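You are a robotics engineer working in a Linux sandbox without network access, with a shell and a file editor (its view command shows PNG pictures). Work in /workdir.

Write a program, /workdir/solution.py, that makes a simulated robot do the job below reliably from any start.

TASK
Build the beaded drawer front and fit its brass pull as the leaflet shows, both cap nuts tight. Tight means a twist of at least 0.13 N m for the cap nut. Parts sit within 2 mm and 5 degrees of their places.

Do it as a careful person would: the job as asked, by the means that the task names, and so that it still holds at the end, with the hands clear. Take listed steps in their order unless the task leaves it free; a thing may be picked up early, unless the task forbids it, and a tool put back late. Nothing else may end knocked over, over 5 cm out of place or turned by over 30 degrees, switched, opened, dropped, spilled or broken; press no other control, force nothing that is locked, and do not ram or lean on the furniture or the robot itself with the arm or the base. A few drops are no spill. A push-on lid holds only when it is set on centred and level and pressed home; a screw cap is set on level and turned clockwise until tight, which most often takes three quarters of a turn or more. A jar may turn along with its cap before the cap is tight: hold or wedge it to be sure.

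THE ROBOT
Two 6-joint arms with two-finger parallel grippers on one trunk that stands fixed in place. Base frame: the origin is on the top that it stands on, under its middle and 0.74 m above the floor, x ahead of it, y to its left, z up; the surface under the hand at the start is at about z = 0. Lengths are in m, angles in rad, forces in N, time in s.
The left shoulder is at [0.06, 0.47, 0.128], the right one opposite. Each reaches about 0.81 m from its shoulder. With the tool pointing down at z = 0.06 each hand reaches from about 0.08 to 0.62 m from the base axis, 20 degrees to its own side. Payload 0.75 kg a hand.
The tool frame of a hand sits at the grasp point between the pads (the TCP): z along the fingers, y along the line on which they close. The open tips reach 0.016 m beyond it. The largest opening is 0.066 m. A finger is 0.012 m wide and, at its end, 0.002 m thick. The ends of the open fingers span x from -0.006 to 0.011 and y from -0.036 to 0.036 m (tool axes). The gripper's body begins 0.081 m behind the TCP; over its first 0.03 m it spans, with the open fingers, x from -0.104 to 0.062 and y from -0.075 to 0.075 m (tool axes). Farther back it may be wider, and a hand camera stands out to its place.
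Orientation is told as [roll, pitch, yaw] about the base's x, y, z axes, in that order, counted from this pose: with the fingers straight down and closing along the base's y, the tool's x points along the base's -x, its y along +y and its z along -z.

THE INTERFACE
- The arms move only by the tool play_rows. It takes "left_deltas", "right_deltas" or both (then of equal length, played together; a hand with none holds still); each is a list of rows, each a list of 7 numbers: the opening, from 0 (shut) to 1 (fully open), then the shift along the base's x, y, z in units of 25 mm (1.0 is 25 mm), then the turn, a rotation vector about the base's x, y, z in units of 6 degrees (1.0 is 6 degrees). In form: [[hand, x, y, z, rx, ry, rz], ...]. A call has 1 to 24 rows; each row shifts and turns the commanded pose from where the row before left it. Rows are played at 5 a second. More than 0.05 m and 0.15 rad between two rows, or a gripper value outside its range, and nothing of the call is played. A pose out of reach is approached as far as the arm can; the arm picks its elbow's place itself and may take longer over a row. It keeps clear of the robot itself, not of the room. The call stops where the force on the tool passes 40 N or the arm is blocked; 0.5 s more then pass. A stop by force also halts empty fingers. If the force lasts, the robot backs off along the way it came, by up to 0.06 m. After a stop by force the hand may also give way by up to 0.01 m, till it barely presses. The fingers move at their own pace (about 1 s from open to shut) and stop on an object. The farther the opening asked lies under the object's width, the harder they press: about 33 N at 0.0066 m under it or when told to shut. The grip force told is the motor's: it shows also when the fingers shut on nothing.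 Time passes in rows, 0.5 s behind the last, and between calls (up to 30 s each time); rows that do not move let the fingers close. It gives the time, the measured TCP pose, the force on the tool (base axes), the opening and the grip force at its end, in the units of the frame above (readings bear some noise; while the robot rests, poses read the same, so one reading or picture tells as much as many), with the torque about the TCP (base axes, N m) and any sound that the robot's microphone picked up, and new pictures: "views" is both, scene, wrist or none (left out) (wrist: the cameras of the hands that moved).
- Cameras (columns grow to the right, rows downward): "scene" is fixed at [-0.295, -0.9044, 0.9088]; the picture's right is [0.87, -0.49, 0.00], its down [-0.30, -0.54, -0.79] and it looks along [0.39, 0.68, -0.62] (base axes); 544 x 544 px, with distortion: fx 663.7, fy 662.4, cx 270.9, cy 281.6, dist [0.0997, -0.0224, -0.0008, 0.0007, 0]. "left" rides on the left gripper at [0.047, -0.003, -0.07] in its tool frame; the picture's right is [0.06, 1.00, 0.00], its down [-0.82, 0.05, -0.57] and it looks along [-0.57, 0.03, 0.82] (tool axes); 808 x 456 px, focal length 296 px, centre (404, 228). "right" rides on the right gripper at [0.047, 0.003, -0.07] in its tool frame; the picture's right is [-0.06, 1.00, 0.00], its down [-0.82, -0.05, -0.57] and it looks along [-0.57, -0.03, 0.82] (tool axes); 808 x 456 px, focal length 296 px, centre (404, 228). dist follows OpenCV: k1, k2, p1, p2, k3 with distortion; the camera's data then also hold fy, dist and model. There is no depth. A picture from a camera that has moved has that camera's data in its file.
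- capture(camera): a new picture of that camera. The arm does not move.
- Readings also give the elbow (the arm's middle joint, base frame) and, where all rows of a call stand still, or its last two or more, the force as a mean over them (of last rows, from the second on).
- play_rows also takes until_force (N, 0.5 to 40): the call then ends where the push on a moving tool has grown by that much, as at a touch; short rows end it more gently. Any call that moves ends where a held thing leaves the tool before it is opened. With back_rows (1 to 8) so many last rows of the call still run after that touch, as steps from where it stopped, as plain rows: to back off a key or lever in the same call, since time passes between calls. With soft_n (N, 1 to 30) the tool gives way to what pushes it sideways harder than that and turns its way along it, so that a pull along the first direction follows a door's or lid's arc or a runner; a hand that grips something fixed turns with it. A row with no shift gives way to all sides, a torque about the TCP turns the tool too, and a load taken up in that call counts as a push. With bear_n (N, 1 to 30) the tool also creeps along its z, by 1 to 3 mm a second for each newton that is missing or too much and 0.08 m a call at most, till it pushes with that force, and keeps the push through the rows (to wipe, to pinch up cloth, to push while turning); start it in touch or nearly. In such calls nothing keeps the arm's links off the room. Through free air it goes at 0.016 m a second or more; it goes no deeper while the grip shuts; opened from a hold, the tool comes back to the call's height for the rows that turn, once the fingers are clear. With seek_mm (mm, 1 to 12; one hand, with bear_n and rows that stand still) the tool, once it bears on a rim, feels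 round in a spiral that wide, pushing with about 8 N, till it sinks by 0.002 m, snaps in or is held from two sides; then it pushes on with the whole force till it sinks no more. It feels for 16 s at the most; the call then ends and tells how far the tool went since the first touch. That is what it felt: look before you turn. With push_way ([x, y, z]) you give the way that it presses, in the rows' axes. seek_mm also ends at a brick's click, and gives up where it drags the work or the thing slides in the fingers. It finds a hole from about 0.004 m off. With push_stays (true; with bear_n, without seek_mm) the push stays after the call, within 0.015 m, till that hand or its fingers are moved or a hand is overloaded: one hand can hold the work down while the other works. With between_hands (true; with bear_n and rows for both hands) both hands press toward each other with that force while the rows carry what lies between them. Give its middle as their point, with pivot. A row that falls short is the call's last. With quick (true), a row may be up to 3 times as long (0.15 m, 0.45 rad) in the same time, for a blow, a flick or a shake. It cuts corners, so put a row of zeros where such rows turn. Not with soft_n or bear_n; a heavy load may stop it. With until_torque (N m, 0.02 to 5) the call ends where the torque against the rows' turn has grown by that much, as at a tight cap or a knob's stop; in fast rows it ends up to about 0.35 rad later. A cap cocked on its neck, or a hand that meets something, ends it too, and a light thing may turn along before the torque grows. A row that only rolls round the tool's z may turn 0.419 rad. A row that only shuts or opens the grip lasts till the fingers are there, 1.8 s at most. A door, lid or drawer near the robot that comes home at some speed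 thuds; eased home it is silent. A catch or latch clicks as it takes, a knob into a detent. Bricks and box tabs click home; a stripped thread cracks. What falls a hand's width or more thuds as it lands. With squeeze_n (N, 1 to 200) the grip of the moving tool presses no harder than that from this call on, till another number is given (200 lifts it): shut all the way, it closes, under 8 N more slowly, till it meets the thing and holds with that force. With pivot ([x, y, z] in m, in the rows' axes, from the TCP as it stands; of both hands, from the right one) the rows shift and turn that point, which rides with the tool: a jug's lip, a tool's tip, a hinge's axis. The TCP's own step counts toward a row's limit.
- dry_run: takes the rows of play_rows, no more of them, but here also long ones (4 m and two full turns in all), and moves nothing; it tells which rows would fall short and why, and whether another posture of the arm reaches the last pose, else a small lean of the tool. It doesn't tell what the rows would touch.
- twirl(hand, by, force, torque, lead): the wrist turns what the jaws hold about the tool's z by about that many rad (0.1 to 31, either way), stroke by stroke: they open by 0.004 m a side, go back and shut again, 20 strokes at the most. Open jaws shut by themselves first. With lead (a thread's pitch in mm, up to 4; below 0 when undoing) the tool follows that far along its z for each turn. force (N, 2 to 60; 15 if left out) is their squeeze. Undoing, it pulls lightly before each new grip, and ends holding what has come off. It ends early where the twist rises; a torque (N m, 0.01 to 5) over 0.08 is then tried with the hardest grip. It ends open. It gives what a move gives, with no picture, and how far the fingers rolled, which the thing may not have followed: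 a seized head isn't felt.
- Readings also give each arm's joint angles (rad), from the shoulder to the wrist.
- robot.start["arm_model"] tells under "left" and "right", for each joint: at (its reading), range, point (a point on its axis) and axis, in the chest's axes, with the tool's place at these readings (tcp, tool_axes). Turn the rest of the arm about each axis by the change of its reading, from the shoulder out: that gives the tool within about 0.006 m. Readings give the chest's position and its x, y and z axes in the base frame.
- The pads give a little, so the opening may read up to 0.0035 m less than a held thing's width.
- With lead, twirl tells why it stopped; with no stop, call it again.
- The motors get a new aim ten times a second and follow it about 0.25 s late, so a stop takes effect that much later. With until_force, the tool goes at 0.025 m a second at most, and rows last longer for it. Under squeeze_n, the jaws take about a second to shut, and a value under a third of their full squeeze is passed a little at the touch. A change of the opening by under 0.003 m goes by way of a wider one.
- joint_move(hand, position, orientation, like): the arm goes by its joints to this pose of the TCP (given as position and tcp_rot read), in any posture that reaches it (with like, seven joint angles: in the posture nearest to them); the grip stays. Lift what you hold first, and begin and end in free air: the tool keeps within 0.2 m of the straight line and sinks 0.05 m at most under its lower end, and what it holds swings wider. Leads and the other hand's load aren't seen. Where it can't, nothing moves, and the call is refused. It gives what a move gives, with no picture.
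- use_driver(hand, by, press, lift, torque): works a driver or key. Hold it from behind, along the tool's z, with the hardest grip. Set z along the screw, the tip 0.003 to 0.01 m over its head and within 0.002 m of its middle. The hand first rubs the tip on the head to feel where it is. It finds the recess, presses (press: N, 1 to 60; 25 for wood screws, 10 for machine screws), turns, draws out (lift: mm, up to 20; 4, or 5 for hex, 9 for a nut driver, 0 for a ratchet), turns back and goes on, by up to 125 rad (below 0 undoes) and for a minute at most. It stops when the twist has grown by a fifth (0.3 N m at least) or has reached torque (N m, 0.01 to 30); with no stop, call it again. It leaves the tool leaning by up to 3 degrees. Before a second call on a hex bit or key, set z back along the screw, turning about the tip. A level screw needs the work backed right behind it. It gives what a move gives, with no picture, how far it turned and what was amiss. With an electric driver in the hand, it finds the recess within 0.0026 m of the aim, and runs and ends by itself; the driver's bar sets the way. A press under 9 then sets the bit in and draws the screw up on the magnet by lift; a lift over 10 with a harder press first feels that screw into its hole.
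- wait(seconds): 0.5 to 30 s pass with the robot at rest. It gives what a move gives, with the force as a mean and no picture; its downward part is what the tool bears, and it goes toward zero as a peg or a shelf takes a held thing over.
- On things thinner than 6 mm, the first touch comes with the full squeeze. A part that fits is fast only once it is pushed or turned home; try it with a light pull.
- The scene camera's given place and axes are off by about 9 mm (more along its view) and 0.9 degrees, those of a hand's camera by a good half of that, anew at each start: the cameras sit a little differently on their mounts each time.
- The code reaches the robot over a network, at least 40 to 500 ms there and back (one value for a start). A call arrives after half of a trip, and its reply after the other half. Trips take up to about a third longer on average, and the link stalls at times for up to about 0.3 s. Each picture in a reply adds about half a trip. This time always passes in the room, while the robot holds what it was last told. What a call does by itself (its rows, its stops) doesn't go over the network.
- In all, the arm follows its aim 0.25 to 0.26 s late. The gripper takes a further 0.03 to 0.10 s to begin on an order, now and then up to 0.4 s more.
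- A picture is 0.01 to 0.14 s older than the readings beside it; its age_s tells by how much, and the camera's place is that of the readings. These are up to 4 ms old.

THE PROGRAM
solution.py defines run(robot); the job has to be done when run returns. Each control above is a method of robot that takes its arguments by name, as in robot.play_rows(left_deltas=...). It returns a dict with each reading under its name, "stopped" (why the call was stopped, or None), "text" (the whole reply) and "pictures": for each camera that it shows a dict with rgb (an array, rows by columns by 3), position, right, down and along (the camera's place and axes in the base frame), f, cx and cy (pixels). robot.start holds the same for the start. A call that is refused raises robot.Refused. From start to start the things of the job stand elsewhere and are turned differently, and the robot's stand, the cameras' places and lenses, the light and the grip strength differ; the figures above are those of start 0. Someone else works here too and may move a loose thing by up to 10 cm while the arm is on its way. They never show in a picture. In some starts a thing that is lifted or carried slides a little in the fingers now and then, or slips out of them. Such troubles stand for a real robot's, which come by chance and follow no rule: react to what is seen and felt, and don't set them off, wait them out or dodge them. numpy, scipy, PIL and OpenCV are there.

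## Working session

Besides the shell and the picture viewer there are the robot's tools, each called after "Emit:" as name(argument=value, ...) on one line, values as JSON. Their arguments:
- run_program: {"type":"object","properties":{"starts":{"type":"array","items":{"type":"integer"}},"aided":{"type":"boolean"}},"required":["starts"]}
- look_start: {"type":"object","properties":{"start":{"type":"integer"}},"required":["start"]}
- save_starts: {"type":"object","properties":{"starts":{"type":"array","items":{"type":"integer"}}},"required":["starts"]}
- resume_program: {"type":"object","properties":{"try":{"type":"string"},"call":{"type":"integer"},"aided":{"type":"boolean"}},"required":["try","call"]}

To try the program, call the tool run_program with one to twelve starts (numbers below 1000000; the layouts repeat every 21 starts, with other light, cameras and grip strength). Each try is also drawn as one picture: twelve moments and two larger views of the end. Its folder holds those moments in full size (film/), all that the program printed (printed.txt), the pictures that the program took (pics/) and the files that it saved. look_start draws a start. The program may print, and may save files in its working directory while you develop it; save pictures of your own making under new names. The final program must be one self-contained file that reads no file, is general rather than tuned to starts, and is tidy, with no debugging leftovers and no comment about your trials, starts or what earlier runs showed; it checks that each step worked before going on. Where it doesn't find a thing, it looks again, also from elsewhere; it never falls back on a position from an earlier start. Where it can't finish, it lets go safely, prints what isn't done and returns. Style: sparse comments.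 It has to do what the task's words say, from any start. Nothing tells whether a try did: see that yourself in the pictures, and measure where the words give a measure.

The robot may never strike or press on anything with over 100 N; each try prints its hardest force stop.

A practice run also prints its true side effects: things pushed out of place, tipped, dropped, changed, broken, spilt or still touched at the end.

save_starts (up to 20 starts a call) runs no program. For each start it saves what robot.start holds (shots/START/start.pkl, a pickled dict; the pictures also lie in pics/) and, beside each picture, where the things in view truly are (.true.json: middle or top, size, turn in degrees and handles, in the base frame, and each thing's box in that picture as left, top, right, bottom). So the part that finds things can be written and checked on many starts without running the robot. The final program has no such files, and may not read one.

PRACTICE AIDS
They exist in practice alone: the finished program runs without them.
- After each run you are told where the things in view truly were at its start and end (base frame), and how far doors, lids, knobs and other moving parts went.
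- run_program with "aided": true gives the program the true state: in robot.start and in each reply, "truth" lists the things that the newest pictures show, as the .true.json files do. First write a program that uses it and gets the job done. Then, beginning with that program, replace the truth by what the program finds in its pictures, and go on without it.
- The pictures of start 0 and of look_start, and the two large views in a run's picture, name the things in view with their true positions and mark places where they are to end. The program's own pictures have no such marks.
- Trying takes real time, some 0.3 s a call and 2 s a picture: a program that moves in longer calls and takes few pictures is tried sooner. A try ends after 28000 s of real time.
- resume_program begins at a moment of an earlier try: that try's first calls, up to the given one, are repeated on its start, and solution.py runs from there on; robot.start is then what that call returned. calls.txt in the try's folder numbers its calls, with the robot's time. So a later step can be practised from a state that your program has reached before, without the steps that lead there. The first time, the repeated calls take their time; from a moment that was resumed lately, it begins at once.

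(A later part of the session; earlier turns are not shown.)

```bash
cd /workdir && cat src/d_world.py
```

```text
# ---------------------------------------------------------------- finding and following things

NEEDED = {'short frame piece': 2, 'long frame piece': 2, 'long bead': 2, 'short bead': 2,
          FOOT: 2, BAR: 1, NUT: 2}
LOOKALIKES = [('short frame piece', 'long frame piece'), ('long bead', 'short bead', BAR), (FOOT, NUT)]
JITTER = spread(0.1, 0.1, 0.1, 0.5, 0.5, 0.5)
TRUNK = 0.04
CELL, CORNER, CELLS = 1.5 * MM, np.array([-0.12, -0.66]), (620, 880)


def opened(mask, radius):
    """The part of a map's mask that discs of this radius cover."""
    core = cv2.distanceTransform(np.uint8(mask), cv2.DIST_L2, 3) * CELL > radius
    return cv2.distanceTransform(np.uint8(~core), cv2.DIST_L2, 3) * CELL < radius + 2 * CELL


def footprint(points):
    return cv2.convexHull(np.int32(np.round((points[:, :2] - CORNER) / CELL)))


def disc(centre, radius):
    middle = np.int32((centre - CORNER) / CELL).tolist()
    return cv2.circle(np.zeros(CELLS[::-1], np.uint8), middle, int(radius / CELL), 1, -1)


class Plan:
    """A picture laid onto a map of the table."""

    def __init__(self, view):
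        C = inv(view.pose) @ shift(*CORNER, 0.012)
        K = np.array([[view.f, 0, view.centre[0]], [0, view.f, view.centre[1]], [0, 0, 1]])
        H = K @ np.c_[C[:3, :2] * CELL, C[:3, 3]]
        rows, columns = np.indices(view.light.shape)
        rays = view.rays(np.c_[columns.ravel(), rows.ravel()]) @ view.pose[2, :3]
        usable = (view.hidden == 0) & (rays.reshape(rows.shape) < -0.55)
        layers = np.dstack([view.yellow, view.light, view.red, np.float32(usable)])
        layers = cv2.warpPerspective(layers, H, CELLS, flags=cv2.INTER_LINEAR | cv2.WARP_INVERSE_MAP)
        ahead = H[2, 0] * np.arange(CELLS[0]) + H[2, 1] * np.arange(CELLS[1])[:, None] + H[2, 2] > 0.03
        self.shown = (layers[..., 3] > 0.99) & ahead
        bright = np.percentile(view.light[usable][::7], 70)
        warm = usable & (view.light > bright - 0.7)
        warm &= view.yellow > np.percentile(view.yellow[warm][::7], 85) - 0.6
        self.yellow = layers[..., 0] - np.percentile(view.yellow[warm][::7], 70)
        self.light = layers[..., 1] - bright
        red = layers[..., 2] - np.median(view.red[warm][::7])
        self.wood = self.shown & (self.yellow > -0.58) & (self.light > -1.5) & (red > -0.4)
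        self.glare = self.shown & (layers[..., 1] > -0.05)
        self.eye, self.ground = view.pose[:3, 3], self.wood | self.glare
        self.taken = np.zeros(CELLS[::-1], np.uint8)

    def onto(self, points, height):
        """Where the lines of sight through these points meet a level."""
        return self.eye + (points - self.eye) * (self.eye[2] - height) / (self.eye[2] - points[..., 2:])

    def admit(self, things, stuff):
        """Lets a part lie on or against known things, and blots out those of its own material."""
        ground = np.uint8(self.ground)
        for thing in things:
            for solid in thing.shape.solids:
                hull = footprint(self.onto(apply(thing.pose, solid.points), 0.012))
                cv2.fillConvexPoly(ground, hull, 1)
                if solid.stuff == stuff:
                    cv2.polylines(cv2.fillConvexPoly(self.taken, hull, 1), [hull], True, 1, 2)
        self.ground = ground > 0

    def masks(self, stuff):
        if stuff == BRASS:
            return [self.yellow > level for level in np.arange(-0.45, 0.75, 0.1)]
        dark = [self.light < -d for d in (0.9, 1.4, 1.9)] + [self.yellow < -d for d in (0.5, 0.65)]
        return dark + [mask & ~opened(mask & self.shown, 0.031) for mask in dark[1::2]]

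    def patches(self, stuff):
        """Boxes round the patches of this material that lie among wood: x, y, length, width, yaw."""
        for mask in self.masks(stuff):
            mask = np.uint8(mask & self.shown & (self.taken == 0))
            for contour in cv2.findContours(mask, cv2.RETR_LIST, cv2.CHAIN_APPROX_SIMPLE)[0]:
                area = -cv2.contourArea(contour, True)
                if area * CELL ** 2 < (9 * MM) ** 2:
                    continue
                middle, (a, b), angle = cv2.minAreaRect(contour)
                corners = cv2.boxPoints((middle, (a + 6, b + 6), angle))
                around = np.linspace(corners, np.roll(corners, 1, axis=0), 8).reshape(-1, 2)
                i, j = np.clip(around, 0, np.array(CELLS) - 1).astype(int).T
                if area > 0.55 * a * b and self.ground[j, i].sum() > max(6, 0.6 * self.shown[j, i].sum()):
                    yield (*(CORNER + CELL * np.array(middle)), (max(a, b) + 1) * CELL, (min(a, b) + 1) * CELL,
                           np.radians(angle + 90 * (b > a)))

    def guesses(self, shapes, level):
        """Poses that the patches suggest, as (whole, shape, x, y, yaw); a cut patch may be either end."""
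        patches = {}
        for shape in shapes:
            stuff, (length, width, height) = shape.solids[0].stuff, shape.size
            if stuff not in patches:
                patches[stuff] = list(self.patches(stuff))
            length, width = max(length, width), min(length, width)
            for x, y, a, b, yaw in patches[stuff]:
                middle = np.array([x, y, 0.012])
                middle = self.onto(middle, level(shape, *self.onto(middle, 0.03)[:2])[0] + height / 2)
                a, b = np.array([a, b]) * (self.eye[2] - middle[2]) / (self.eye[2] - 0.012)
                if 0.7 * width - 2 * MM < b < 1.15 * width + height and a < 1.08 * length + height:
                    whole = a > 0.88 * length - 3 * MM
                    ends = [0] if whole else [length - a, a - length] if a > max(0.45 * length, 0.045) else []
                    for end in ends:
                        yield whole, shape, *(middle[:2] + end / 2 * np.array([np.cos(yaw), np.sin(yaw)])), yaw

    def best_match(self, shape, region):
        """Where the map is most like a shape's dark top with wood all round it: score, x, y and yaw."""
        matches, region = [], np.ascontiguousarray(region[::4, ::4])
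        image = np.float32(self.wood) - (self.shown & ~self.wood & ~self.glare)
        image = cv2.resize(image, None, fx=0.25, fy=0.25, interpolation=cv2.INTER_AREA)
        for yaw in np.radians(np.arange(0, 180, 4)):
            dark = np.zeros((280, 280), np.uint8)
            for solid in shape.solids:
                if solid.stuff == DARK:
                    points = apply(flat(*CORNER + 140 * CELL, 0, yaw), solid.points)
                    cv2.fillConvexPoly(dark, footprint(points), 1)
            near = cv2.dilate(dark, np.ones((27, 27))) - dark
            pattern = np.float32(near / near.sum() - dark / dark.sum())
            pattern = 16 * cv2.resize(pattern, None, fx=0.25, fy=0.25, interpolation=cv2.INTER_AREA)
            _, score, _, at = cv2.minMaxLoc(cv2.filter2D(image, -1, pattern, borderType=cv2.BORDER_CONSTANT), region)
            matches.append((score, *(CORNER + 4 * CELL * np.array(at)), yaw))
        return max(matches)


def overlap(*placed):
    """The share of the smaller of two placed shapes that lies over or under the larger."""
    (small, T), (large, U) = sorted(placed, key=lambda pair: np.prod(pair[0].size[:2]))
    grid = np.array(list(itertools.product(np.linspace(-0.5, 0.5, 25), np.linspace(-0.5, 0.5, 5), [0.5]))) * small.size
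    grid = apply(T, grid)[:, :2] - apply(U, large.size * (0, 0, 0.5))[:2]
    return np.all(abs(grid @ turn(2, yaw_of(U))[:2, :2]) < large.size[:2] / 2, axis=1).mean()


def postures(kind):
    return [SHAPES[kind]] + [shape for shape in TOPPLED if shape.kind == kind]


def tumbled(shape):
    """Doubt about the pose of a part that has fallen and may lean on something."""
    length, width, _ = shape.size
    return spread(4, 4, 6, min(250, 8 / width), min(120, 9 / length), np.clip(8 / length, 60, 300))


_OFFERS = []


class World:
    def __init__(self):
        self.belief = Belief()
        self.things = []
        self.front, self.needed = None, dict(NEEDED)
        self.clear = np.zeros(CELLS[::-1], np.uint8)
        self.heights, self.bad_spots, self.misses = np.zeros(CELLS[::-1]), [], []

    def add(self, shape, T, covariance, parent=None):
        thing = Thing(self.belief, shape, T, covariance, parent)
        self.things.append(thing)
        return thing

    def tie(self, thing, view):
        """A thing that was placed on the table by a view shares that view's error along the table."""
        view.arm.take(view.reply)
        shared = adjoint(inv(thing.pose)) @ view.arm.camera.frame()[1] * np.array([1, 1, 0, 0, 0, 1])[:, None]
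        self.belief.rewrite(thing.index, np.eye(len(self.belief.P))[thing.index] + shared)
        view.arm.take(view.arm.reply)

    def remove(self, thing):
        self.things.remove(thing)
        self.belief.forget(thing)

    def merge(self, part, local):
        self.front.shape = self.front.shape.joined(part.shape, local)
        self.needed[part.kind] -= 1
        self.remove(part)

    def open_view(self, arm):
        """The arm's newest picture, with the camera's mount calibrated on the fingers."""
        view, fingers = View(arm.reply['pictures'][arm.side]), finger_shape(arm.width)
        T, H = self.belief.relative(arm, arm.camera)
        S = H @ self.belief.P @ H.T + 4 * JITTER
        view.held = [(t.shape, T @ t.local) for t in self.things if t.parent is arm]
        fit = view.best_fit(fingers, T, S, view.held, 16 if S[0, 0] > (2 * MM) ** 2 else 1)
        if fit.support > 0.6 and fit.seen > 30:
            self.belief.update(H, 4 * JITTER, fit.information, fit.evidence)
        view.hide_fingers(fingers, inv(arm.camera.local))
        view.arm, view.reply, view.pose = arm, arm.reply, arm.camera.pose
        return view

    def scene(self, view, without=None):
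        back = inv(view.pose)
        hands = [t.parent for t in self.things if isinstance(t.parent, Linkage) and t.parent is not view.arm]
        return ([(t.shape, back @ t.pose) for t in self.things if t is not without]
                + [(finger_shape(hand.width), back @ hand.pose) for hand in hands])

    def follow(self, view, thing, tries=1, starts=()):
        """Fits a thing where it is expected, and learns from the fit if the picture bears it out."""
        T, H = self.belief.relative(thing, view.arm.camera)
        if not view.covers(thing.shape, T):
            return Fit(np.zeros(6))
        S = H @ self.belief.P @ H.T + JITTER
        fit = view.best_fit(thing.shape, T, S, self.scene(view, thing), tries, starts)
        if fit.good:
            self.belief.update(H, JITTER, fit.information, fit.evidence)
            view.pose = view.arm.camera.pose
        return fit

    def sighting(self, view):
        """The drawer front in a view whose camera may be far from where it is read: score and pose in the view."""
        shape, region = SHAPES[FRONT], np.ones(CELLS[::-1], np.uint8)
        if self.front:
            shape, region = self.front.shape, disc(self.front.pose[:2, 3], 0.16)
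        likeness, x, y, yaw = Plan(view).best_match(shape, region)
        if likeness > (0.4 if self.front else 0.9):
            T = inv(view.pose) @ flat(x, y, 0, yaw)
            fit = view.best_fit(shape, T, spread(8, 8, 12, 40, 40, 40), view.held, 6)
            if fit.seen > 80 and fit.support > 0.7:
                return fit.seen * fit.strength ** 4, T @ expand(fit.step)
        return 0, None

    def register(self, view, T):
        """Ties the drawer front to where a view shows it."""
        T = view.pose @ T
        if self.front is None:
            self.front = self.add(SHAPES[FRONT], flat(*T[:2, 3], 0, yaw_of(T)), spread(40, 40, 0.2, 1, 1, 800))
        change = inv(self.front.pose) @ T
        if change[0, 0] < 0:
            change = change @ turn(2, np.pi)
        return self.follow(view, self.front, 1, [offset(change)]).good

    def calibrate(self, views):
        """Ties one arm's views to the drawer front, beginning with the one that shows it best."""
        arm, sightings = views[0].arm, [self.sighting(view) for view in views]
        order = sorted(range(len(views)), key=lambda k: -sightings[k][0])
        found = sightings[order[0]][0] > 0
        for k in order if found else ():
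            view, T = views[k], sightings[k][1]
            arm.take(view.reply)
            view.pose = arm.camera.pose
            if k == order[0]:
                found = self.register(view, T)
            else:
                self.follow(view, self.front, 3)
        for view in views:
            arm.take(view.reply)
            view.pose = arm.camera.pose
        arm.take(arm.reply)
        return found

    def on_front(self, x, y):
        return np.all(abs(apply(inv(self.front.pose), (x, y, 0))[:2]) < self.front.shape.size[:2] / 2)

    def level(self, shape, x, y):
        """Likely height of a loose thing's bottom there, and the doubt about it in mm."""
        if self.on_front(x, y):
            return 0.027, 5
        return 0.011 if shape is SHAPES[BAR] else 0.004, 3

    def rate(self, views, shape, T, P, tries):
        """Fits a guess in the views that show it best; gives its mean strength, its pose and their covariance."""
        noise, fits = spread(1.5, 1.5, 1.5, 3, 3, 3), []
        cover = [view.covers(shape, inv(view.pose) @ T) for view in views]
        for k in np.argsort(cover)[::-1][:4]:
            if cover[k] < 0.4 * max(cover) or not cover[k]:
                break
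            tries = 1 if any(f.good for f in fits) else tries
            fit = views[k].best_fit(shape, inv(views[k].pose) @ T, P + noise, self.scene(views[k]), tries)
            if fit.good:
                gain = P @ np.linalg.inv(P + noise)
                after = np.linalg.inv(np.linalg.inv(P + noise) + fit.information)
                T, P = T @ expand(gain @ fit.step), P - gain @ (P + noise - after) @ gain.T
            if fit.seen > 10:
                fits.append(fit)
                if not any(f.good for f in fits) and len(fits) > 1:
                    break
        if not any(f.good for f in fits):
            return 0.0, T, P
        return np.average([f.strength for f in fits], weights=[f.seen for f in fits]), T, P

    def loose(self, kind):
        return [thing for thing in self.things if thing.kind == kind]

    def missing(self):
        return [kind for kind, count in self.needed.items() if len(self.loose(kind)) < count]

    def occupied(self, shape, T, fallen=False):
        """Whether a known thing is there; a part that has fallen may lie on others."""
        return any(overlap((shape, T), (t.shape, t.pose)) > 0.3 * fallen for t in self.things
                   if t.parent is None and not (fallen and t.shape.solids[0].stuff != shape.solids[0].stuff))

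    def offers(self, views, guesses, fallen=False):
        for _, shape, x, y, yaw in distinct(guesses):
            z, doubt = self.level(shape, x, y)
            T = flat(x, y, z, yaw)
            if np.hypot(x, abs(y) - 0.47) < 0.74 and x < 0.7 and not self.occupied(shape, T, fallen):
                P = tumbled(shape) if fallen else spread(3, 3, doubt, 1, 1, 400 if shape.size[0] < 0.03 else 30)
                yield *self.rate(views, shape, T, P, 5 if fallen or shape.kind == FOOT else 2), shape

    def accept(self, views, shape, T, P):
        thing = self.add(shape, T, 2 * P + spread(3, 3, 2, 1, 1, 50))
        self.tie(thing, max(views, key=lambda view: view.covers(shape, inv(view.pose) @ T)))
        return thing

    def discover(self, views):
        """Adds the missing parts that stand in these views, and maps the bare wood."""
        guesses = []
        for view in views:
            plan = Plan(view)
            guesses += plan.guesses([SHAPES[kind] for kind in self.missing()], self.level)
            self.clear |= opened(plan.wood, 0.012) & plan.wood
        known, offers = len(self.things), []
        for whole in (True, False):
            wanted = [guess for guess in guesses if guess[0] == whole and guess[1].kind in self.missing()]
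            for thing in self.things[known:]:
                self.remove(thing)
            offers += self.offers(views, wanted)
            _OFFERS[:] = offers
            for strength, T, P, shape in sorted(offers, key=lambda o: (0.45 - o[0]) * max(o[3].size[0], 0.025)):
                enough = strength > (0.6 if 'bead' in shape.kind else 0.52)
                if enough and shape.kind in self.missing() and not self.occupied(shape, T):
                    self.accept(views, shape, T, P).strength = strength
        for thing in self.things:
            hull = footprint(apply(thing.pose, thing.shape.corners))
            cv2.polylines(cv2.fillConvexPoly(self.clear, hull, 1), [hull], True, 1, 14)
        self.heights = np.minimum(0.27, 1.8 * CELL * cv2.distanceTransform(1 - self.clear, cv2.DIST_L2, 3))
        self.heights[disc(np.zeros(2), TRUNK) > 0] = 0.5

    def leads(self, views, kind, near=None):
        """Poses, the likeliest first, at which a part may have come down in any posture."""
        shapes, guesses, leads = postures(kind)[:2], [], []
        for view in views:
            plan = Plan(view)
            plan.admit([t for t in self.things if t.parent is None], shapes[0].solids[0].stuff)
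            guesses += plan.guesses(shapes, self.level)

        def away(point):
            return 0 if near is None else norm(point - near[:2, 3])

        def merit(offer):
            """Spots where the hand has come up empty before are the less likely."""
            point = offer[1][:2, 3]
            return offer[0] - away(point) - 0.1 * sum(norm(point - T[:2, 3]) < 0.015 for T in self.misses)

        if near is not None:
            guesses += [(True, shape, *near[:2, 3], yaw_of(near)) for shape in shapes]
        offers = self.offers(views, [g for g in guesses if away(g[2:4]) < 0.2], True)
        for strength, T, _, shape in sorted(offers, key=merit, reverse=True):
            _OFFERS.append((strength, T, _, shape))
            T = T @ shift(z=shape.size[2] / 2)
            if strength > 0.5 and all(norm(T[:2, 3] - U[:2, 3]) > 0.015 for U in leads):
                leads.append(T)
        return leads

    def examine(self, views, kind, middle):
        """Tries all ways in which a part may lie about this middle, and adds it if one is borne out."""
        middle, trials, results = flat(*middle[:3, 3], yaw_of(middle)), [], []
        for shape in postures(kind):
            if 'bead' in kind:
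                ways = turn(0, np.radians([0, 45] if shape in postures(kind)[:2] else []))
            else:
                ways = turn(2, np.arange(0, 2 * np.pi / len(shape.turns), np.pi / 4) if kind in (FOOT, NUT) else [0])
            trials += [(shape, middle @ way @ shift(z=-shape.size[2] / 2)) for way in ways]
        for shape, T in trials:
            _, T, P = self.rate(views, shape, T, tumbled(shape), 4)
            strength, T, P = self.rate(views, shape, T, 4 * P, 1)
            holes = sum(view.hollowness(shape, inv(view.pose) @ T) for view in views) if kind in (FOOT, NUT) else 0
            results.append((strength + 0.03 * holes, shape, T, P))
        strength, shape, T, P = max(results, key=lambda result: result[0])
        if 'bead' in kind and T[2, 2] < np.sqrt(0.5):
            # it is rolled so far that its other pair of sides is the one to grip
            middle, shape = T @ shift(z=shape.size[2] / 2), postures(kind)[shape is SHAPES[kind]]
            ways = middle @ turn(0, np.radians([-90, 90])) @ shift(z=-shape.size[2] / 2)
            T = ways[ways[:, 2, 2].argmax()]
        note('  examine', kind, postures(kind).index(shape), '%.2f' % strength, T[:3, 3] * 1e3, 'lean %.0f' % np.degrees(np.arccos(T[2, 2])))
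        if strength > 0.66 and not self.occupied(shape, T, True):
            part = self.accept(views, shape, T, P + spread(0, 0, 0, 60, 0, 0))
            part.may_be_inverted = 'bead' in kind
            return part


def distinct(guesses):
    kept = []
    for guess in guesses:
        _, shape, x, y, yaw = guess
        period = 2 * np.pi / len(shape.turns)
        if not any(g[1] is shape and np.hypot(g[2] - x, g[3] - y) < 7 * MM and abs(wrap(g[4] - yaw, period)) < 0.8
                   for g in kept):
            kept.append(guess)
    return kept
```

```bash
cd /workdir && cat src/a_geom.py src/b_belief.py
```

```text
"""Builds the beaded drawer front and fits its brass pull.

A Kalman filter holds the arms' calibration and the pose of every part; it is fed by fitting
the parts' outlines to the hand cameras' pictures. Each part is looked at, carried, lined up
in view of its place, set down and checked.
"""
import itertools

import cv2
import numpy as np
from scipy.spatial import ConvexHull
from scipy.spatial.transform import Rotation

MM = 1e-3
DOWN = np.diag([-1.0, 1.0, -1.0, 1.0])
norm = np.linalg.norm


# ---------------------------------------------------------------- geometry

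def pose(R=None, p=(0, 0, 0)):
    T = np.eye(4)
    if R is not None:
        T[:3, :3] = R
    T[:3, 3] = p
    return T


def shift(x=0.0, y=0.0, z=0.0):
    return pose(None, (x, y, z))


def turn(axis, angle):
    i, j = (axis + 1) % 3, (axis + 2) % 3
    T = np.zeros((*np.shape(angle), 4, 4))
    T[..., axis, axis] = T[..., 3, 3] = 1
    T[..., i, i] = T[..., j, j] = np.cos(angle)
    T[..., j, i] = np.sin(angle)
    T[..., i, j] = -T[..., j, i]
    return T


def flat(x, y, z, yaw):
    return shift(x, y, z) @ turn(2, yaw)


def yaw_of(T):
    return np.arctan2(T[1, 0], T[0, 0])


def inv(T):
    return pose(T[:3, :3].T, -T[:3, :3].T @ T[:3, 3])


def apply(T, points):
    if T.ndim > 2:
        return points @ np.swapaxes(T[..., :3, :3], -1, -2) + T[..., None, :3, 3]
    return np.asarray(points) @ T[:3, :3].T + T[:3, 3]


def expand(v):
    return pose(cv2.Rodrigues(np.array(v[3:], float))[0], v[:3])


def rotvec(R):
    return Rotation.from_matrix(R[:3, :3]).as_rotvec()


def offset(T):
    return np.r_[T[:3, 3], rotvec(T)]


def adjoint(T):
    R = T[:3, :3]
    return np.block([[R, np.cross(T[:3, 3], R.T).T], [np.zeros((3, 3)), R]])


def spread(*sigma):
    """Covariance of a pose from its standard deviations in mm and mrad."""
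    return np.diag(np.square(np.array(sigma, float) * MM))


def wrap(angle, period=2 * np.pi):
    return (angle + period / 2) % period - period / 2


# ---------------------------------------------------------------- shapes

GROUND, WOOD, DOWEL, BRASS, STEEL, DARK, FINGER, KNUCKLE = range(8)
YELLOWNESS = np.array([0.25, 0.0, 0.45, 0.7, -0.5, -0.5, -0.4, -0.4])


class Solid:
    """A convex body of one material."""

    def __init__(self, points, stuff):
        self.points, self.stuff = np.array(points, float), stuff
        hull = ConvexHull(self.points)
        _, first, face = np.unique(hull.equations.round(5) + 0.0, axis=0,
                                   return_index=True, return_inverse=True)
        face = face.ravel()
        self.planes = hull.equations[first]
        self.edges = np.array([(*np.delete(hull.simplices[i], k), face[i], face[j])
                               for i, near in enumerate(hull.neighbors)
                               for k, j in enumerate(near) if face[i] < face[j]])
        normals = self.planes[self.edges[:, 2:], :3]
        self.sharp = (normals[:, 0] * normals[:, 1]).sum(1) < 0.3
        self.centre = self.points.mean(0)
        self.radius = norm(self.points - self.centre, axis=1).max()

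    def hit(self, eye, rays):
        depth = np.full(len(rays), np.inf)
        to = self.centre - eye
        near = (rays @ to) ** 2 >= (to @ to - self.radius ** 2) * (rays * rays).sum(1)
        if near.any():
            slope = rays[near] @ self.planes[:, :3].T + 1e-12
            t = -(self.planes[:, :3] @ eye + self.planes[:, 3]) / slope
            enter = np.where(slope < 0, t, -np.inf).max(1)
            leave = np.where(slope > 0, t, np.inf).min(1)
            depth[near] = np.where((enter < leave) & (enter > 0), enter, np.inf)
        return depth

    def distance(self, points):
        return (points @ self.planes[:, :3].T + self.planes[:, 3]).max(1)


def block(length, width, low, high, stuff):
    corners = itertools.product((-length / 2, length / 2), (-width / 2, width / 2), (low, high))
    return Solid(np.array(list(corners)) * MM, stuff)


def lathe(profile, stuff, x=0, y=0, sides=16):
    angles = np.arange(sides) * 2 * np.pi / sides
    return Solid([np.array([x + r * np.cos(a), y + r * np.sin(a), z]) * MM
                  for r, z in profile for a in angles], stuff)


def moulding(length):
    arc = [(4.4 * np.cos(a), 17.6 + 4.4 * np.sin(a)) for a in np.radians([0, 25, 50, 75])]
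    half = [(3.0, 0), (4.4, 1.5), *arc, (0, 22)]
    return Solid([np.array([end * length / 2, side * y, z]) * MM
                  for end in (-1, 1) for side in (-1, 1) for y, z in half], BRASS)


class Shape:
    """Solids, and rings round the mouths of holes; the origin is the bottom's middle.

    turns: in how many ways it looks the same from above; depth: how far under its top it is gripped;
    upright: where the standing part's frame lies in that of a toppled one.
    """

    def __init__(self, kind, solids, rings=(), turns=2, depth=0.0):
        self.kind, self.solids, self.rings, self.depth = kind, list(solids), list(rings), depth * MM
        self.turns = turn(2, np.arange(turns) * 2 * np.pi / turns)
        points = np.vstack([s.points for s in self.solids])
        self.size = np.ptp(points, axis=0)
        self.corners = np.array(list(itertools.product(*zip(points.min(0), points.max(0)))))
        self.upright, self.fall_axis = np.eye(4), None

    def moved(self, T):
        return [Solid(apply(T, s.points), s.stuff) for s in self.solids], [apply(T, r) for r in self.rings]

    def joined(self, other, T):
        return Shape(self.kind, self.solids + other.moved(T)[0])

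    def rolled(self, axis, degrees):
        """The pose in which it rests on the origin when it is turned over by so much."""
        T = turn(axis, np.radians(degrees)) @ shift(z=-self.size[2] / 2)
        return shift(z=-min(apply(T, s.points)[:, 2].min() for s in self.solids)) @ T

    def toppled(self, axis, degrees, turns, depth):
        shape = Shape(self.kind, *self.moved(self.rolled(axis, degrees)), turns, depth)
        shape.upright, shape.fall_axis = self.rolled(axis, degrees), axis
        return shape


def holes(places, heights, radius):
    angles = np.arange(17) * np.pi / 8
    circle = 1.02 * radius * np.c_[np.cos(angles), np.sin(angles), 0 * angles]
    return [(circle + (x, 0, z)) * MM for x in places for z in heights]


def finger_shape(width):
    wedge = [(x, y, 16) for x in (-2.5, 7.7) for y in (0.1, 0.9)]
    wedge += [(x, y, -55) for x in (-28.4, 21.6) for y in (7.5, 33.4)]
    knuckle = [(25.5 + 8 * np.cos(a), y, -56 + 8 * np.sin(a))
               for a in np.arange(10) * np.pi / 5 for y in (7.5, 26)]
    return Shape('fingers', (Solid((np.array(points) * MM + (0, width / 2, 0)) * (1, side, 1), stuff)
                             for points, stuff in ((wedge, FINGER), (knuckle, KNUCKLE)) for side in (-1, 1)))


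DOWELS = [(a * x, b * y) for x, y in ((70, 70), (130, 50)) for a in (-1, 1) for b in (-1, 1)]
FRONT, FOOT, BAR, NUT = 'drawer front', 'foot', 'pull bar', 'cap nut'
SHAPES = {shape.kind: shape for shape in (
    Shape(FRONT, [block(300, 180, 0, 12, WOOD), block(200, 80, 12, 26, DARK)]
          + [lathe([(3, 26), (3, 62)], STEEL, x) for x in (-48, 48)]
          + [lathe([(4, 12), (4, 23), (2.5, 26)], DOWEL, x, y, 12) for x, y in DOWELS]),
    Shape('short frame piece', [block(180, 40, 0, 14, DARK)], holes((-50, 50), [14], 4.5), 2, 9.5),
    Shape('long frame piece', [block(218, 40, 0, 14, DARK)], holes((-70, 70), [14], 4.5), 2, 9.5),
    Shape('long bead', [moulding(218)], (), 2, 9.5),
    Shape('short bead', [moulding(79)], (), 2, 9.5),
    Shape(FOOT, [block(16, 16, 0, 20, BRASS)], holes([0], (0, 20), 3.7), 4, 12),
    Shape(BAR, [block(124, 16, 0, 8, BRASS)], holes((-48, 48), (0, 8), 3.8), 2, 6.5),
    Shape(NUT, [lathe([(10.5, 0), (10.5, 12.7), (5, 14.3)], BRASS, sides=24)], holes([0], [0], 3.4), 12, 9.5))}
TOPPLED = [SHAPES[kind].toppled(*way) for kind, *way in (
    ('long bead', 0, 90, 1, 8), ('long bead', 0, 180, 2, 9.5), ('short bead', 0, 90, 1, 8),
    ('short bead', 0, 180, 2, 9.5), (FOOT, 1, 90, 2, 10), (BAR, 0, 90, 2, 8), (NUT, 1, 90, 1, 13), (NUT, 1, 180, 12, 8))]

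# ---------------------------------------------------------------- what is known

class Belief:
    """Joint covariance of the errors of all arms and things."""

    def __init__(self):
        self.P = np.zeros((240, 240))
        self.free = list(range(len(self.P) // 6))
        self.nodes = []

    def enrol(self, node, covariance):
        blocks = [self.free.pop(0) for _ in range(len(covariance) // 6)]
        node.index = np.concatenate([6 * b + np.arange(6) for b in blocks])
        self.nodes.append(node)
        self.loosen(node.index, covariance)

    def forget(self, node):
        self.P[node.index] = self.P[:, node.index] = 0
        self.free += list(node.index[::6] // 6)
        self.nodes.remove(node)

    def loosen(self, index, covariance):
        self.P[np.ix_(index, index)] += covariance

    def rewrite(self, index, rows):
        self.P[index] = rows @ self.P
        self.P[:, index] = self.P @ rows.T

    def relative(self, node, base=None):
        """Pose of a node seen from another, and how its error, in its own axes, follows the state."""
        T, A = node.frame()
        B, C = base.frame() if base else (np.eye(4), 0)
        return inv(B) @ T, adjoint(inv(T)) @ (A - C)

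    def update(self, H, noise, information, evidence):
        """Takes in a measurement of H @ error + noise, given in information form."""
        S = H @ self.P @ H.T + noise
        gain = self.P @ H.T @ np.linalg.inv(S)
        after = np.linalg.inv(np.linalg.inv(S) + information)
        self.P -= gain @ (S - after) @ gain.T
        self.P = (self.P + self.P.T) / 2
        change = gain @ after @ evidence
        for node in self.nodes:
            node.correct(change[node.index])

    def observe(self, H, miss, sigma):
        information = np.diag(1 / np.square(sigma))
        self.update(H, 1e-10 * np.eye(len(H)), information, information @ miss)


class Thing:
    """A rigid thing that lies in the room or rides on a parent."""

    def __init__(self, belief, shape, local, covariance, parent=None):
        self.belief, self.shape, self.local, self.parent = belief, shape, local, parent
        self.kind, self.may_be_inverted = shape and shape.kind, False
        belief.enrol(self, covariance)

    @property
    def pose(self):
        return self.parent.pose @ self.local if self.parent else self.local

    def frame(self):
        B, A = self.parent.frame() if self.parent else (np.eye(4), np.zeros((6, len(self.belief.P))))
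        T = B @ self.local
        A[:, self.index] += adjoint(T)
        return T, A

    def correct(self, change):
        self.local = self.local @ expand(change)

    def loosen(self, *sigma):
        self.belief.loosen(self.index, spread(*sigma))

    def relabel(self, symmetry):
        self.belief.rewrite(self.index, adjoint(inv(symmetry)) @ np.eye(len(self.belief.P))[self.index])
        self.local = self.local @ symmetry

    def attach(self, parent):
        self.local, H = self.belief.relative(self, parent)
        self.belief.rewrite(self.index, H)
        self.parent = parent


class Linkage:
    """An arm's kinematics, with the offsets and the sag that its readings leave out."""

    AXES = (2, 1, 1, 2, 1, 2)
    LOW = np.array([-3.0, -1.55, 0.27, -1.5, 0.35, -2.98])
    HIGH = np.array([3.0, 1.38, 2.8, 1.5, 2.15, 2.98])
    WOBBLE = spread(0.8, 0.8, 0.8, 2.5, 2.5, 3)

    def __init__(self, belief, side, start):
        self.belief, self.side = belief, side
        model = start['arm_model'][side]
        joints = np.array([p for p, a in zip(model['point'], model['axis']) if norm(a) > 0.5])
        self.shoulder = joints[1] + start['chest position']
        self.links = norm(np.diff([joints[1], joints[2], joints[4], model['tcp']], axis=0), axis=1)
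        self.error = np.zeros(18)
        covariance = np.diag(np.r_[[0.025] * 6, 0, 0.02, 0.02, 0, 0.02, 0, [0] * 6] ** 2)
        covariance[12:, 12:] = self.WOBBLE
        belief.enrol(self, covariance)
        self.q = self.solve(self.reading(start))
        self.width = start[side + '_grip_width']
        mount = inv(self.reading(start)) @ camera_pose(start['pictures'][side])
        self.camera = Thing(belief, None, mount, spread(6, 6, 6, 10, 10, 10), self)

    def reading(self, reply):
        R = Rotation.from_euler('xyz', reply[self.side + '_tcp_rot']).as_matrix()
        return pose(R, reply[self.side + '_position']) @ DOWN

    def take(self, reply):
        q = self.solve(self.reading(reply))
        keep = np.exp(-norm(q - self.q) / 1.5)
        wobble = self.index[12:]
        self.belief.rewrite(wobble, keep * np.eye(len(self.belief.P))[wobble])
        self.belief.loosen(wobble, (1 - keep ** 2) * self.WOBBLE)
        self.error[12:] *= keep
        self.q, self.width = q, reply[self.side + '_grip_width']

    def chain(self, q):
        """Tool pose at these joint angles, and each joint's twist about the origin."""
        T, points, axes = shift(*self.shoulder), [], []
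        for axis, angle, link in zip(self.AXES, q, (0, *self.links[:2], 0, 0, self.links[2])):
            points.append(T[:3, 3])
            axes.append(T[:3, axis])
            T = T @ turn(axis, angle) @ shift(z=link)
        return T, np.hstack([np.cross(points, axes), axes]).T

    def solve(self, T):
        """Joint angles for a tool pose, or for a stack of them."""
        upper, fore, hand = self.links
        x, y, z = np.moveaxis(T[..., :3, 3] - hand * T[..., :3, 2] - self.shoulder, -1, 0)
        bend = (x * x + y * y + z * z - upper ** 2 - fore ** 2) / (2 * upper * fore)
        elbow = np.arccos(np.clip(bend, -1, 1))
        lift = np.arctan2(np.hypot(x, y), z) - np.arctan2(fore * np.sin(elbow), upper + fore * np.cos(elbow))
        waist = np.arctan2(y, x)
        W = np.swapaxes(turn(2, waist) @ turn(1, lift + elbow), -1, -2) @ T
        return np.stack([waist, lift, elbow, np.arctan2(W[..., 1, 2], W[..., 0, 2]),
                         np.arccos(np.clip(W[..., 2, 2], -1, 1)), np.arctan2(W[..., 2, 1], -W[..., 2, 0])], -1)

    def levers(self, q):
        T, twists = self.chain(q)
        return twists[2] + twists[3] * T[1, 3] - twists[4] * T[0, 3]

    def slack(self, q):
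        return self.error[:6] + self.error[6:12] * self.levers(q)

    def true_pose(self, q):
        return self.chain(q + self.slack(q))[0] @ expand(self.error[12:])

    def joints_for(self, T):
        q = self.solve(T @ inv(expand(self.error[12:])))
        return q - self.slack(q)

    def leeway(self, T):
        """How far the joint nearest to its limit is from it."""
        q = self.solve(T) - self.slack(self.q)
        return np.minimum(q - self.LOW, self.HIGH - q).min(-1)

    @property
    def pose(self):
        return self.true_pose(self.q)

    def frame(self):
        T, twists = self.chain(self.q + self.slack(self.q))
        T = T @ expand(self.error[12:])
        A = np.zeros((6, len(self.belief.P)))
        A[:, self.index] = np.hstack([twists, twists * self.levers(self.q), adjoint(T)])
        return T, A

    def correct(self, change):
        self.error += change


def camera_pose(picture):
    u, _, v = np.linalg.svd(np.array([picture['right'], picture['down'], picture['along']]).T)
    return pose(u @ v, picture['position'])
```

```bash
cd /workdir && cat dev/r7.py; ls runs | tail -12; cat runs/024*/notes.txt | head -120
```

```text
# practice harness: peak twist against squeeze
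def fasten(self,arm,nut,place):
    tw=[]
    while not tw or tw[-1]<.065: self.regrip(arm,nut); tw.append(self.stroke(arm,nut))
    def grip(F,at=-1.0):
        arm.set_grip(opening_for(nut.shape)); arm.roll(at,picture=True)
        if not self.sight_nut(arm,nut)[1]: raise SystemError('lost')
        arm.settle(self.round_nut(arm,nut,.0055),2.5,3); arm.grip=0; arm.play([arm.lead(arm.q,0)]*3,squeeze_n=F)
        T=arm.reply.get('truth') or []
        if abs(arm.width-.02)>.003: raise SystemError('missed')
    for F in (11,21,200):
        lo,hi=0.0,(.12,.24,.4)[(11,21,200).index(F)]
        for k in range(5):
            T=max(.02,(lo+hi)/2); grip(F); q=arm.q[5]; t0=arm.twist; Fr=arm.reply[arm.side+'_grasp_force']
            s=arm.roll(arm.aim[5]+.36,.06,until_torque=T)
            note('EXP F %.0f T %.3f'%(Fr,T),'stop' if s else '-','rolled %.2f'%(arm.q[5]-q),'twist %.2f -> %.2f'%(t0,arm.twist),'w %.1f'%(arm.width*1e3))
            lo,hi=(T,hi) if s else (lo,T)
    for at in (-2.7,-1,1):
        X=[]
        for k in range(3):
            grip(21,at); arm.roll(arm.aim[5]+.34,.18); X.append(arm.twist)
        arm.set_grip(opening_for(nut.shape)); Y=[]
        for k in range(4):
            arm.roll(at); arm.roll(at+.34,.18); Y.append(arm.twist)
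        note('EXP at',at,np.array(X)*100,'free',np.array(Y)*100)
    # pressing on the top
    for P,gap in ((15,15),(28,15),(28,17)):
        for T in (.12,.2):
            arm.grip=opening_for(nut.shape)/OPENING; arm.play([arm.lead(arm.q,0)]*2,squeeze_n=200)
            arm.glide(self.round_nut(arm,nut,.018),pace=.004); arm.roll(-1,picture=True)
            if not self.sight_nut(arm,nut)[1]: raise SystemError('lost')
            arm.settle(self.round_nut(arm,nut,.017),2,4); arm.set_grip(gap*MM)
            z=arm.pose[2,3]; rows=[[arm.grip,0,0,0,0,0,0]]*8; axis=arm.chain(arm.q)[0][:3,2]
            arm.call('play_rows',views='none',bear_n=P,push_stays=True,**{arm.side+'_deltas':rows}); f=arm.reply[arm.side+'_ft_force']; z1=arm.pose[2,3]; q=arm.q[5]; w=arm.width
            rows=[[arm.grip,0,0,0,*(axis*.06/np.radians(6)).tolist()]]*6
            r=arm.call('play_rows',views='none',bear_n=P,push_stays=True,until_torque=T,**{arm.side+'_deltas':rows})
            note('EXP top P',P,'gap',gap,'T',T,'stop' if r['stopped'] else '-','sank %.1f %.1f'%((z-z1)*1e3,(z-arm.pose[2,3])*1e3),np.array(f),'rolled %.2f twist %.2f w %.1f %.1f'%(arm.q[5]-q,arm.twist,w*1e3,arm.width*1e3))
            arm.grip=opening_for(nut.shape)/OPENING
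            arm.call('play_rows',views='none',**{arm.side+'_deltas':[[arm.grip,0,0,.3,0,0,0]]*4}); arm.jump(arm.pose)
    raise SystemError('end')
Job.fasten=fasten
def run(robot):
    try:
        job=_job(robot); job.work()
    except Exception as e:
        note(_tb.format_exc()[-300:])
019_start14
019_start2
020_start107
020_start108
020_start111
021_start111
022_start111
023_start108
023_start111
023_start121
023_start125
024_start121
resume /workdir/runs/023_start121/ck/333_817.20.pk 817.2
333 t 817 cpu 1 -----
333 pick cap nut right cost 0.3 [ 240.7 -296.9    5.7] tilt 0 x -3 
  grasp [ 0.2 -0.   0.6  1.4  1.7 -0.3]
342   put True [329.3  -8.9  54.2] w 20.1
  look 0.98 0.87 [-0.1  0.1  0.5  0.1 -5.8  0.5]
  hover [ 0.4  0.7 -2.7  3.5 -0.3 -1.2] sd [ 0.3  0.3  0.4  9.4  6.8 10.1]
  first [ 0.7  0.8 -0.7  2.5 -0.4 -1.1]
  turned [ 0.2  0.9 -2.3]
  sight 1 0.84 0.86 [-0.7  1.3  5.7] [329.6  37.9] 88.9
  stroke left 26.0 twist -0.05 w 19.7 free 0.08
  sight 1 0.88 0.92 [-2.2  2.   4.2] [328.2  35.7] 88.5
  stroke left 20.6 twist 0.04 w 19.4 free 0.11
  sight 1 0.87 0.87 [-2.   2.6  1.6] [326.1  33. ] 87.8
  stroke left 15.2 twist 0.04 w 19.6 free 0.11
  sight 1 0.88 0.86 [-1.   2.3  2.5] [323.9  31.5] 87.0
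  stroke left 9.8 twist 0.03 w 19.8 free 0.12
  sight 1 0.87 0.85 [0.7 2.2 1.1] [322.7  29.9] 86.6
  stroke left 4.4 twist -0.01 w 19.8 free 0.11
  sight 1 0.88 0.91 [ 1.4  0.7 -2.4] [322.4  29.2] 86.6
  stroke left -0.3 twist 0.07 w 19.9 free 0.11
  sight 1 0.91 0.91 [ 4.3  0.3 -2.7] [322.2  29.1] 86.4
EXP F 8 T 0.060 - rolled 0.35 twist 0.03 -> 0.14 w 20.3
  sight 1 0.92 0.89 [ 0.2 -0.3 -2. ] [321.6  28.1] 86.3
EXP F 4 T 0.030 - rolled 0.35 twist 0.05 -> 0.15 w 20.0
  sight 1 0.93 0.92 [ 0.8 -1.3  1.1] [321.1  27.8] 86.2
EXP F 1 T 0.020 - rolled 0.35 twist 0.03 -> 0.12 w 20.3
  sight 1 0.92 0.91 [-0.2 -0.5 -2.2] [321.2  28. ] 86.2
EXP F 9 T 0.020 - rolled 0.35 twist 0.00 -> 0.15 w 20.3
  sight 1 0.92 0.91 [ 1.5 -0.5  3.4] [320.4  27.1] 85.9
424    STOP play_rows stopped in row 4 (right hand): the torque grew by the amount asked; the commanded pose is now the measured one
EXP F 0 T 0.020 stop rolled 0.16 twist 0.01 -> -0.17 w 20.2
  sight 1 0.91 0.88 [-0.7 -0.8 -0.5] [320.3  27. ] 85.9
EXP F 19 T 0.120 - rolled 0.34 twist 0.01 -> 0.19 w 19.8
  sight 1 0.90 0.92 [ 0.  -0.7 -0.3] [320.5  27.1] 85.9
432    STOP play_rows stopped in row 4 (right hand): the torque grew by the amount asked; the commanded pose is now the measured one
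EXP F 19 T 0.060 stop rolled 0.13 twist 0.00 -> -0.19 w 20.6
  sight 1 0.94 0.97 [ 0.8  0.4 -0.3] [320.8  27. ] 85.8
EXP F 19 T 0.090 - rolled 0.34 twist 0.04 -> 0.15 w 20.2
  sight 1 0.91 0.94 [ 0.7 -0.6 -0.3] [320.8  27. ] 85.9
442    STOP play_rows stopped in row 3 (right hand): the torque grew by the amount asked; the commanded pose is now the measured one
EXP F 19 T 0.075 stop rolled 0.08 twist 0.01 -> -0.27 w 20.5
  sight 1 0.92 0.96 [0.9 0.4 0. ] [320.8  27.1] 85.9
EXP F 19 T 0.082 - rolled 0.35 twist 0.06 -> 0.16 w 19.8
  sight 1 0.93 0.92 [-1.  -1.3 -2.3] [321.5  27.6] 86.0
456    STOP play_rows stopped in row 4 (right hand): the torque grew by the amount asked; the commanded pose is now the measured one
EXP F 33 T 0.200 stop rolled 0.15 twist -0.03 -> -0.27 w 20.0
  sight 1 0.90 0.88 [-0.5 -0.2  1.1] [321.2  27.3] 86.0
EXP F 33 T 0.300 - rolled 0.34 twist -0.02 -> 0.30 w 20.1
  sight 1 0.95 0.92 [ 1.2 -0.2  1.1] [320.5  26.6] 85.7
EXP F 33 T 0.250 - rolled 0.35 twist 0.05 -> 0.33 w 19.8
  sight 1 0.96 0.93 [ 1.3 -1.1 -2.5] [320.7  26.9] 85.6
477    STOP play_rows stopped in row 4 (right hand): the torque grew by the amount asked; the commanded pose is now the measured one
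EXP F 33 T 0.225 stop rolled 0.11 twist -0.17 -> -0.19 w 19.7
  sight 1 0.93 0.94 [ 1.2 -0.2 -0.7] [320.6  26.6] 85.7
481    STOP play_rows stopped in row 4 (right hand): the torque grew by the amount asked; the commanded pose is now the measured one
EXP F 33 T 0.237 stop rolled 0.13 twist -0.15 -> -0.26 w 19.9
  sight 1 0.87 0.92 [ 2.7 -0.6  6.1] [320.6  26. ] 85.7
  sight 1 0.83 0.92 [ 5.6 -3.2  6.6] [320.5  26. ] 85.8
  sight 1 0.89 0.88 [14.6  1.4  1.7] [318.8  25.2] 85.2
EXP at -2.7 [17. 25.  3.] free [9. 7. 5. 8.]
  sight 1 0.92 0.87 [ 17.1 -17.6  -0.9] [317.8  28.8] 84.8
  sight 1 0.96 0.90 [-0.9 -1.9 -3.5] [317.1  29.8] 84.9
  sight 1 0.92 0.93 [ 0.  -1.1 -2.1] [317.1  30.2] 84.6
EXP at -1 [22. 21. 16.] free [11.  7.  8. 12.]
  sight 1 0.85 0.95 [5.7 5.2 0.4] [316.4  29.4] 84.2
  sight 1 0.86 0.94 [ 3.   1.7 -2.4] [316.6  32.1] 84.1
  sight 1 0.87 0.92 [ 4.   0.9 -1.1] [316.5  35.7] 84.1
EXP at 1 [26. 24. 24.] free [ 4. 11.  2. 10.]
  sight 1 0.98 0.92 [  1.9  -3.  -18.9] [315.8  37.7] 84.0
EXP top P 15 gap 15 T 0.12 - sank 3.0 3.0 [ 0.9 -0.8 17.5] rolled 0.36 twist 0.23 w 16.2 16.0
  sight 1 0.96 0.89 [ -2.3  -0.7 -17.4] [315.9  38.2] 84.0
EXP top P 15 gap 15 T 0.2 - sank 4.4 4.5 [ 0.8  0.1 19.2] rolled 0.36 twist 0.17 w 15.4 14.6
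  sight 1 0.97 0.91 [  1.4  -0.6 -11.5] [315.5  38.2] 83.9
600    STOP play_rows stopped in row 4 (right hand): the torque grew by the amount asked; the commanded pose is now the measured one
EXP top P 28 gap 15 T 0.12 stop sank 1.4 1.0 [-0.5 -3.7 30. ] rolled 0.17 twist -0.11 w 16.5 15.3
  sight 1 0.94 0.96 [ 1.6  2.1 -8.5] [315.6  38.7] 83.9
EXP top P 28 gap 15 T 0.2 - sank 2.3 2.3 [-0.8 -3.5 31.6] rolled 0.36 twist 0.35 w 16.8 15.8
  sight 1 0.95 0.93 [ -0.   -0.5 -12.4] [315.7  39.1] 84.0
620    STOP play_rows stopped in row 4 (right hand): the torque grew by the amount asked; the commanded pose is now the measured one
EXP top P 28 gap 17 T 0.12 stop sank 0.7 -0.1 [-1.  -4.  30.7] rolled 0.15 twist -0.10 w 18.5 16.9
  sight 1 0.95 0.91 [  0.6   1.  -10.5] [316.   39.3] 83.9
EXP top P 28 gap 17 T 0.2 - sank 3.4 3.4 [-1.4 -3.2 31.1] rolled 0.35 twist 0.36 w 18.5 17.8
tion.py", line 1954, in work
    self.advance(kind, places, rim)
    ~~~~~~~~~~~~^^^^^^^^^^^^^^^^^^^
  File "solution.py", line 1933, in advance
    self.fasten(arm, nut, place)
    ~~~~~~~~~~~^^^^^^^^^^^^^^^^^
  File "solution.py", line 2092, in fasten
    raise SystemError('end')
SystemError: end
```

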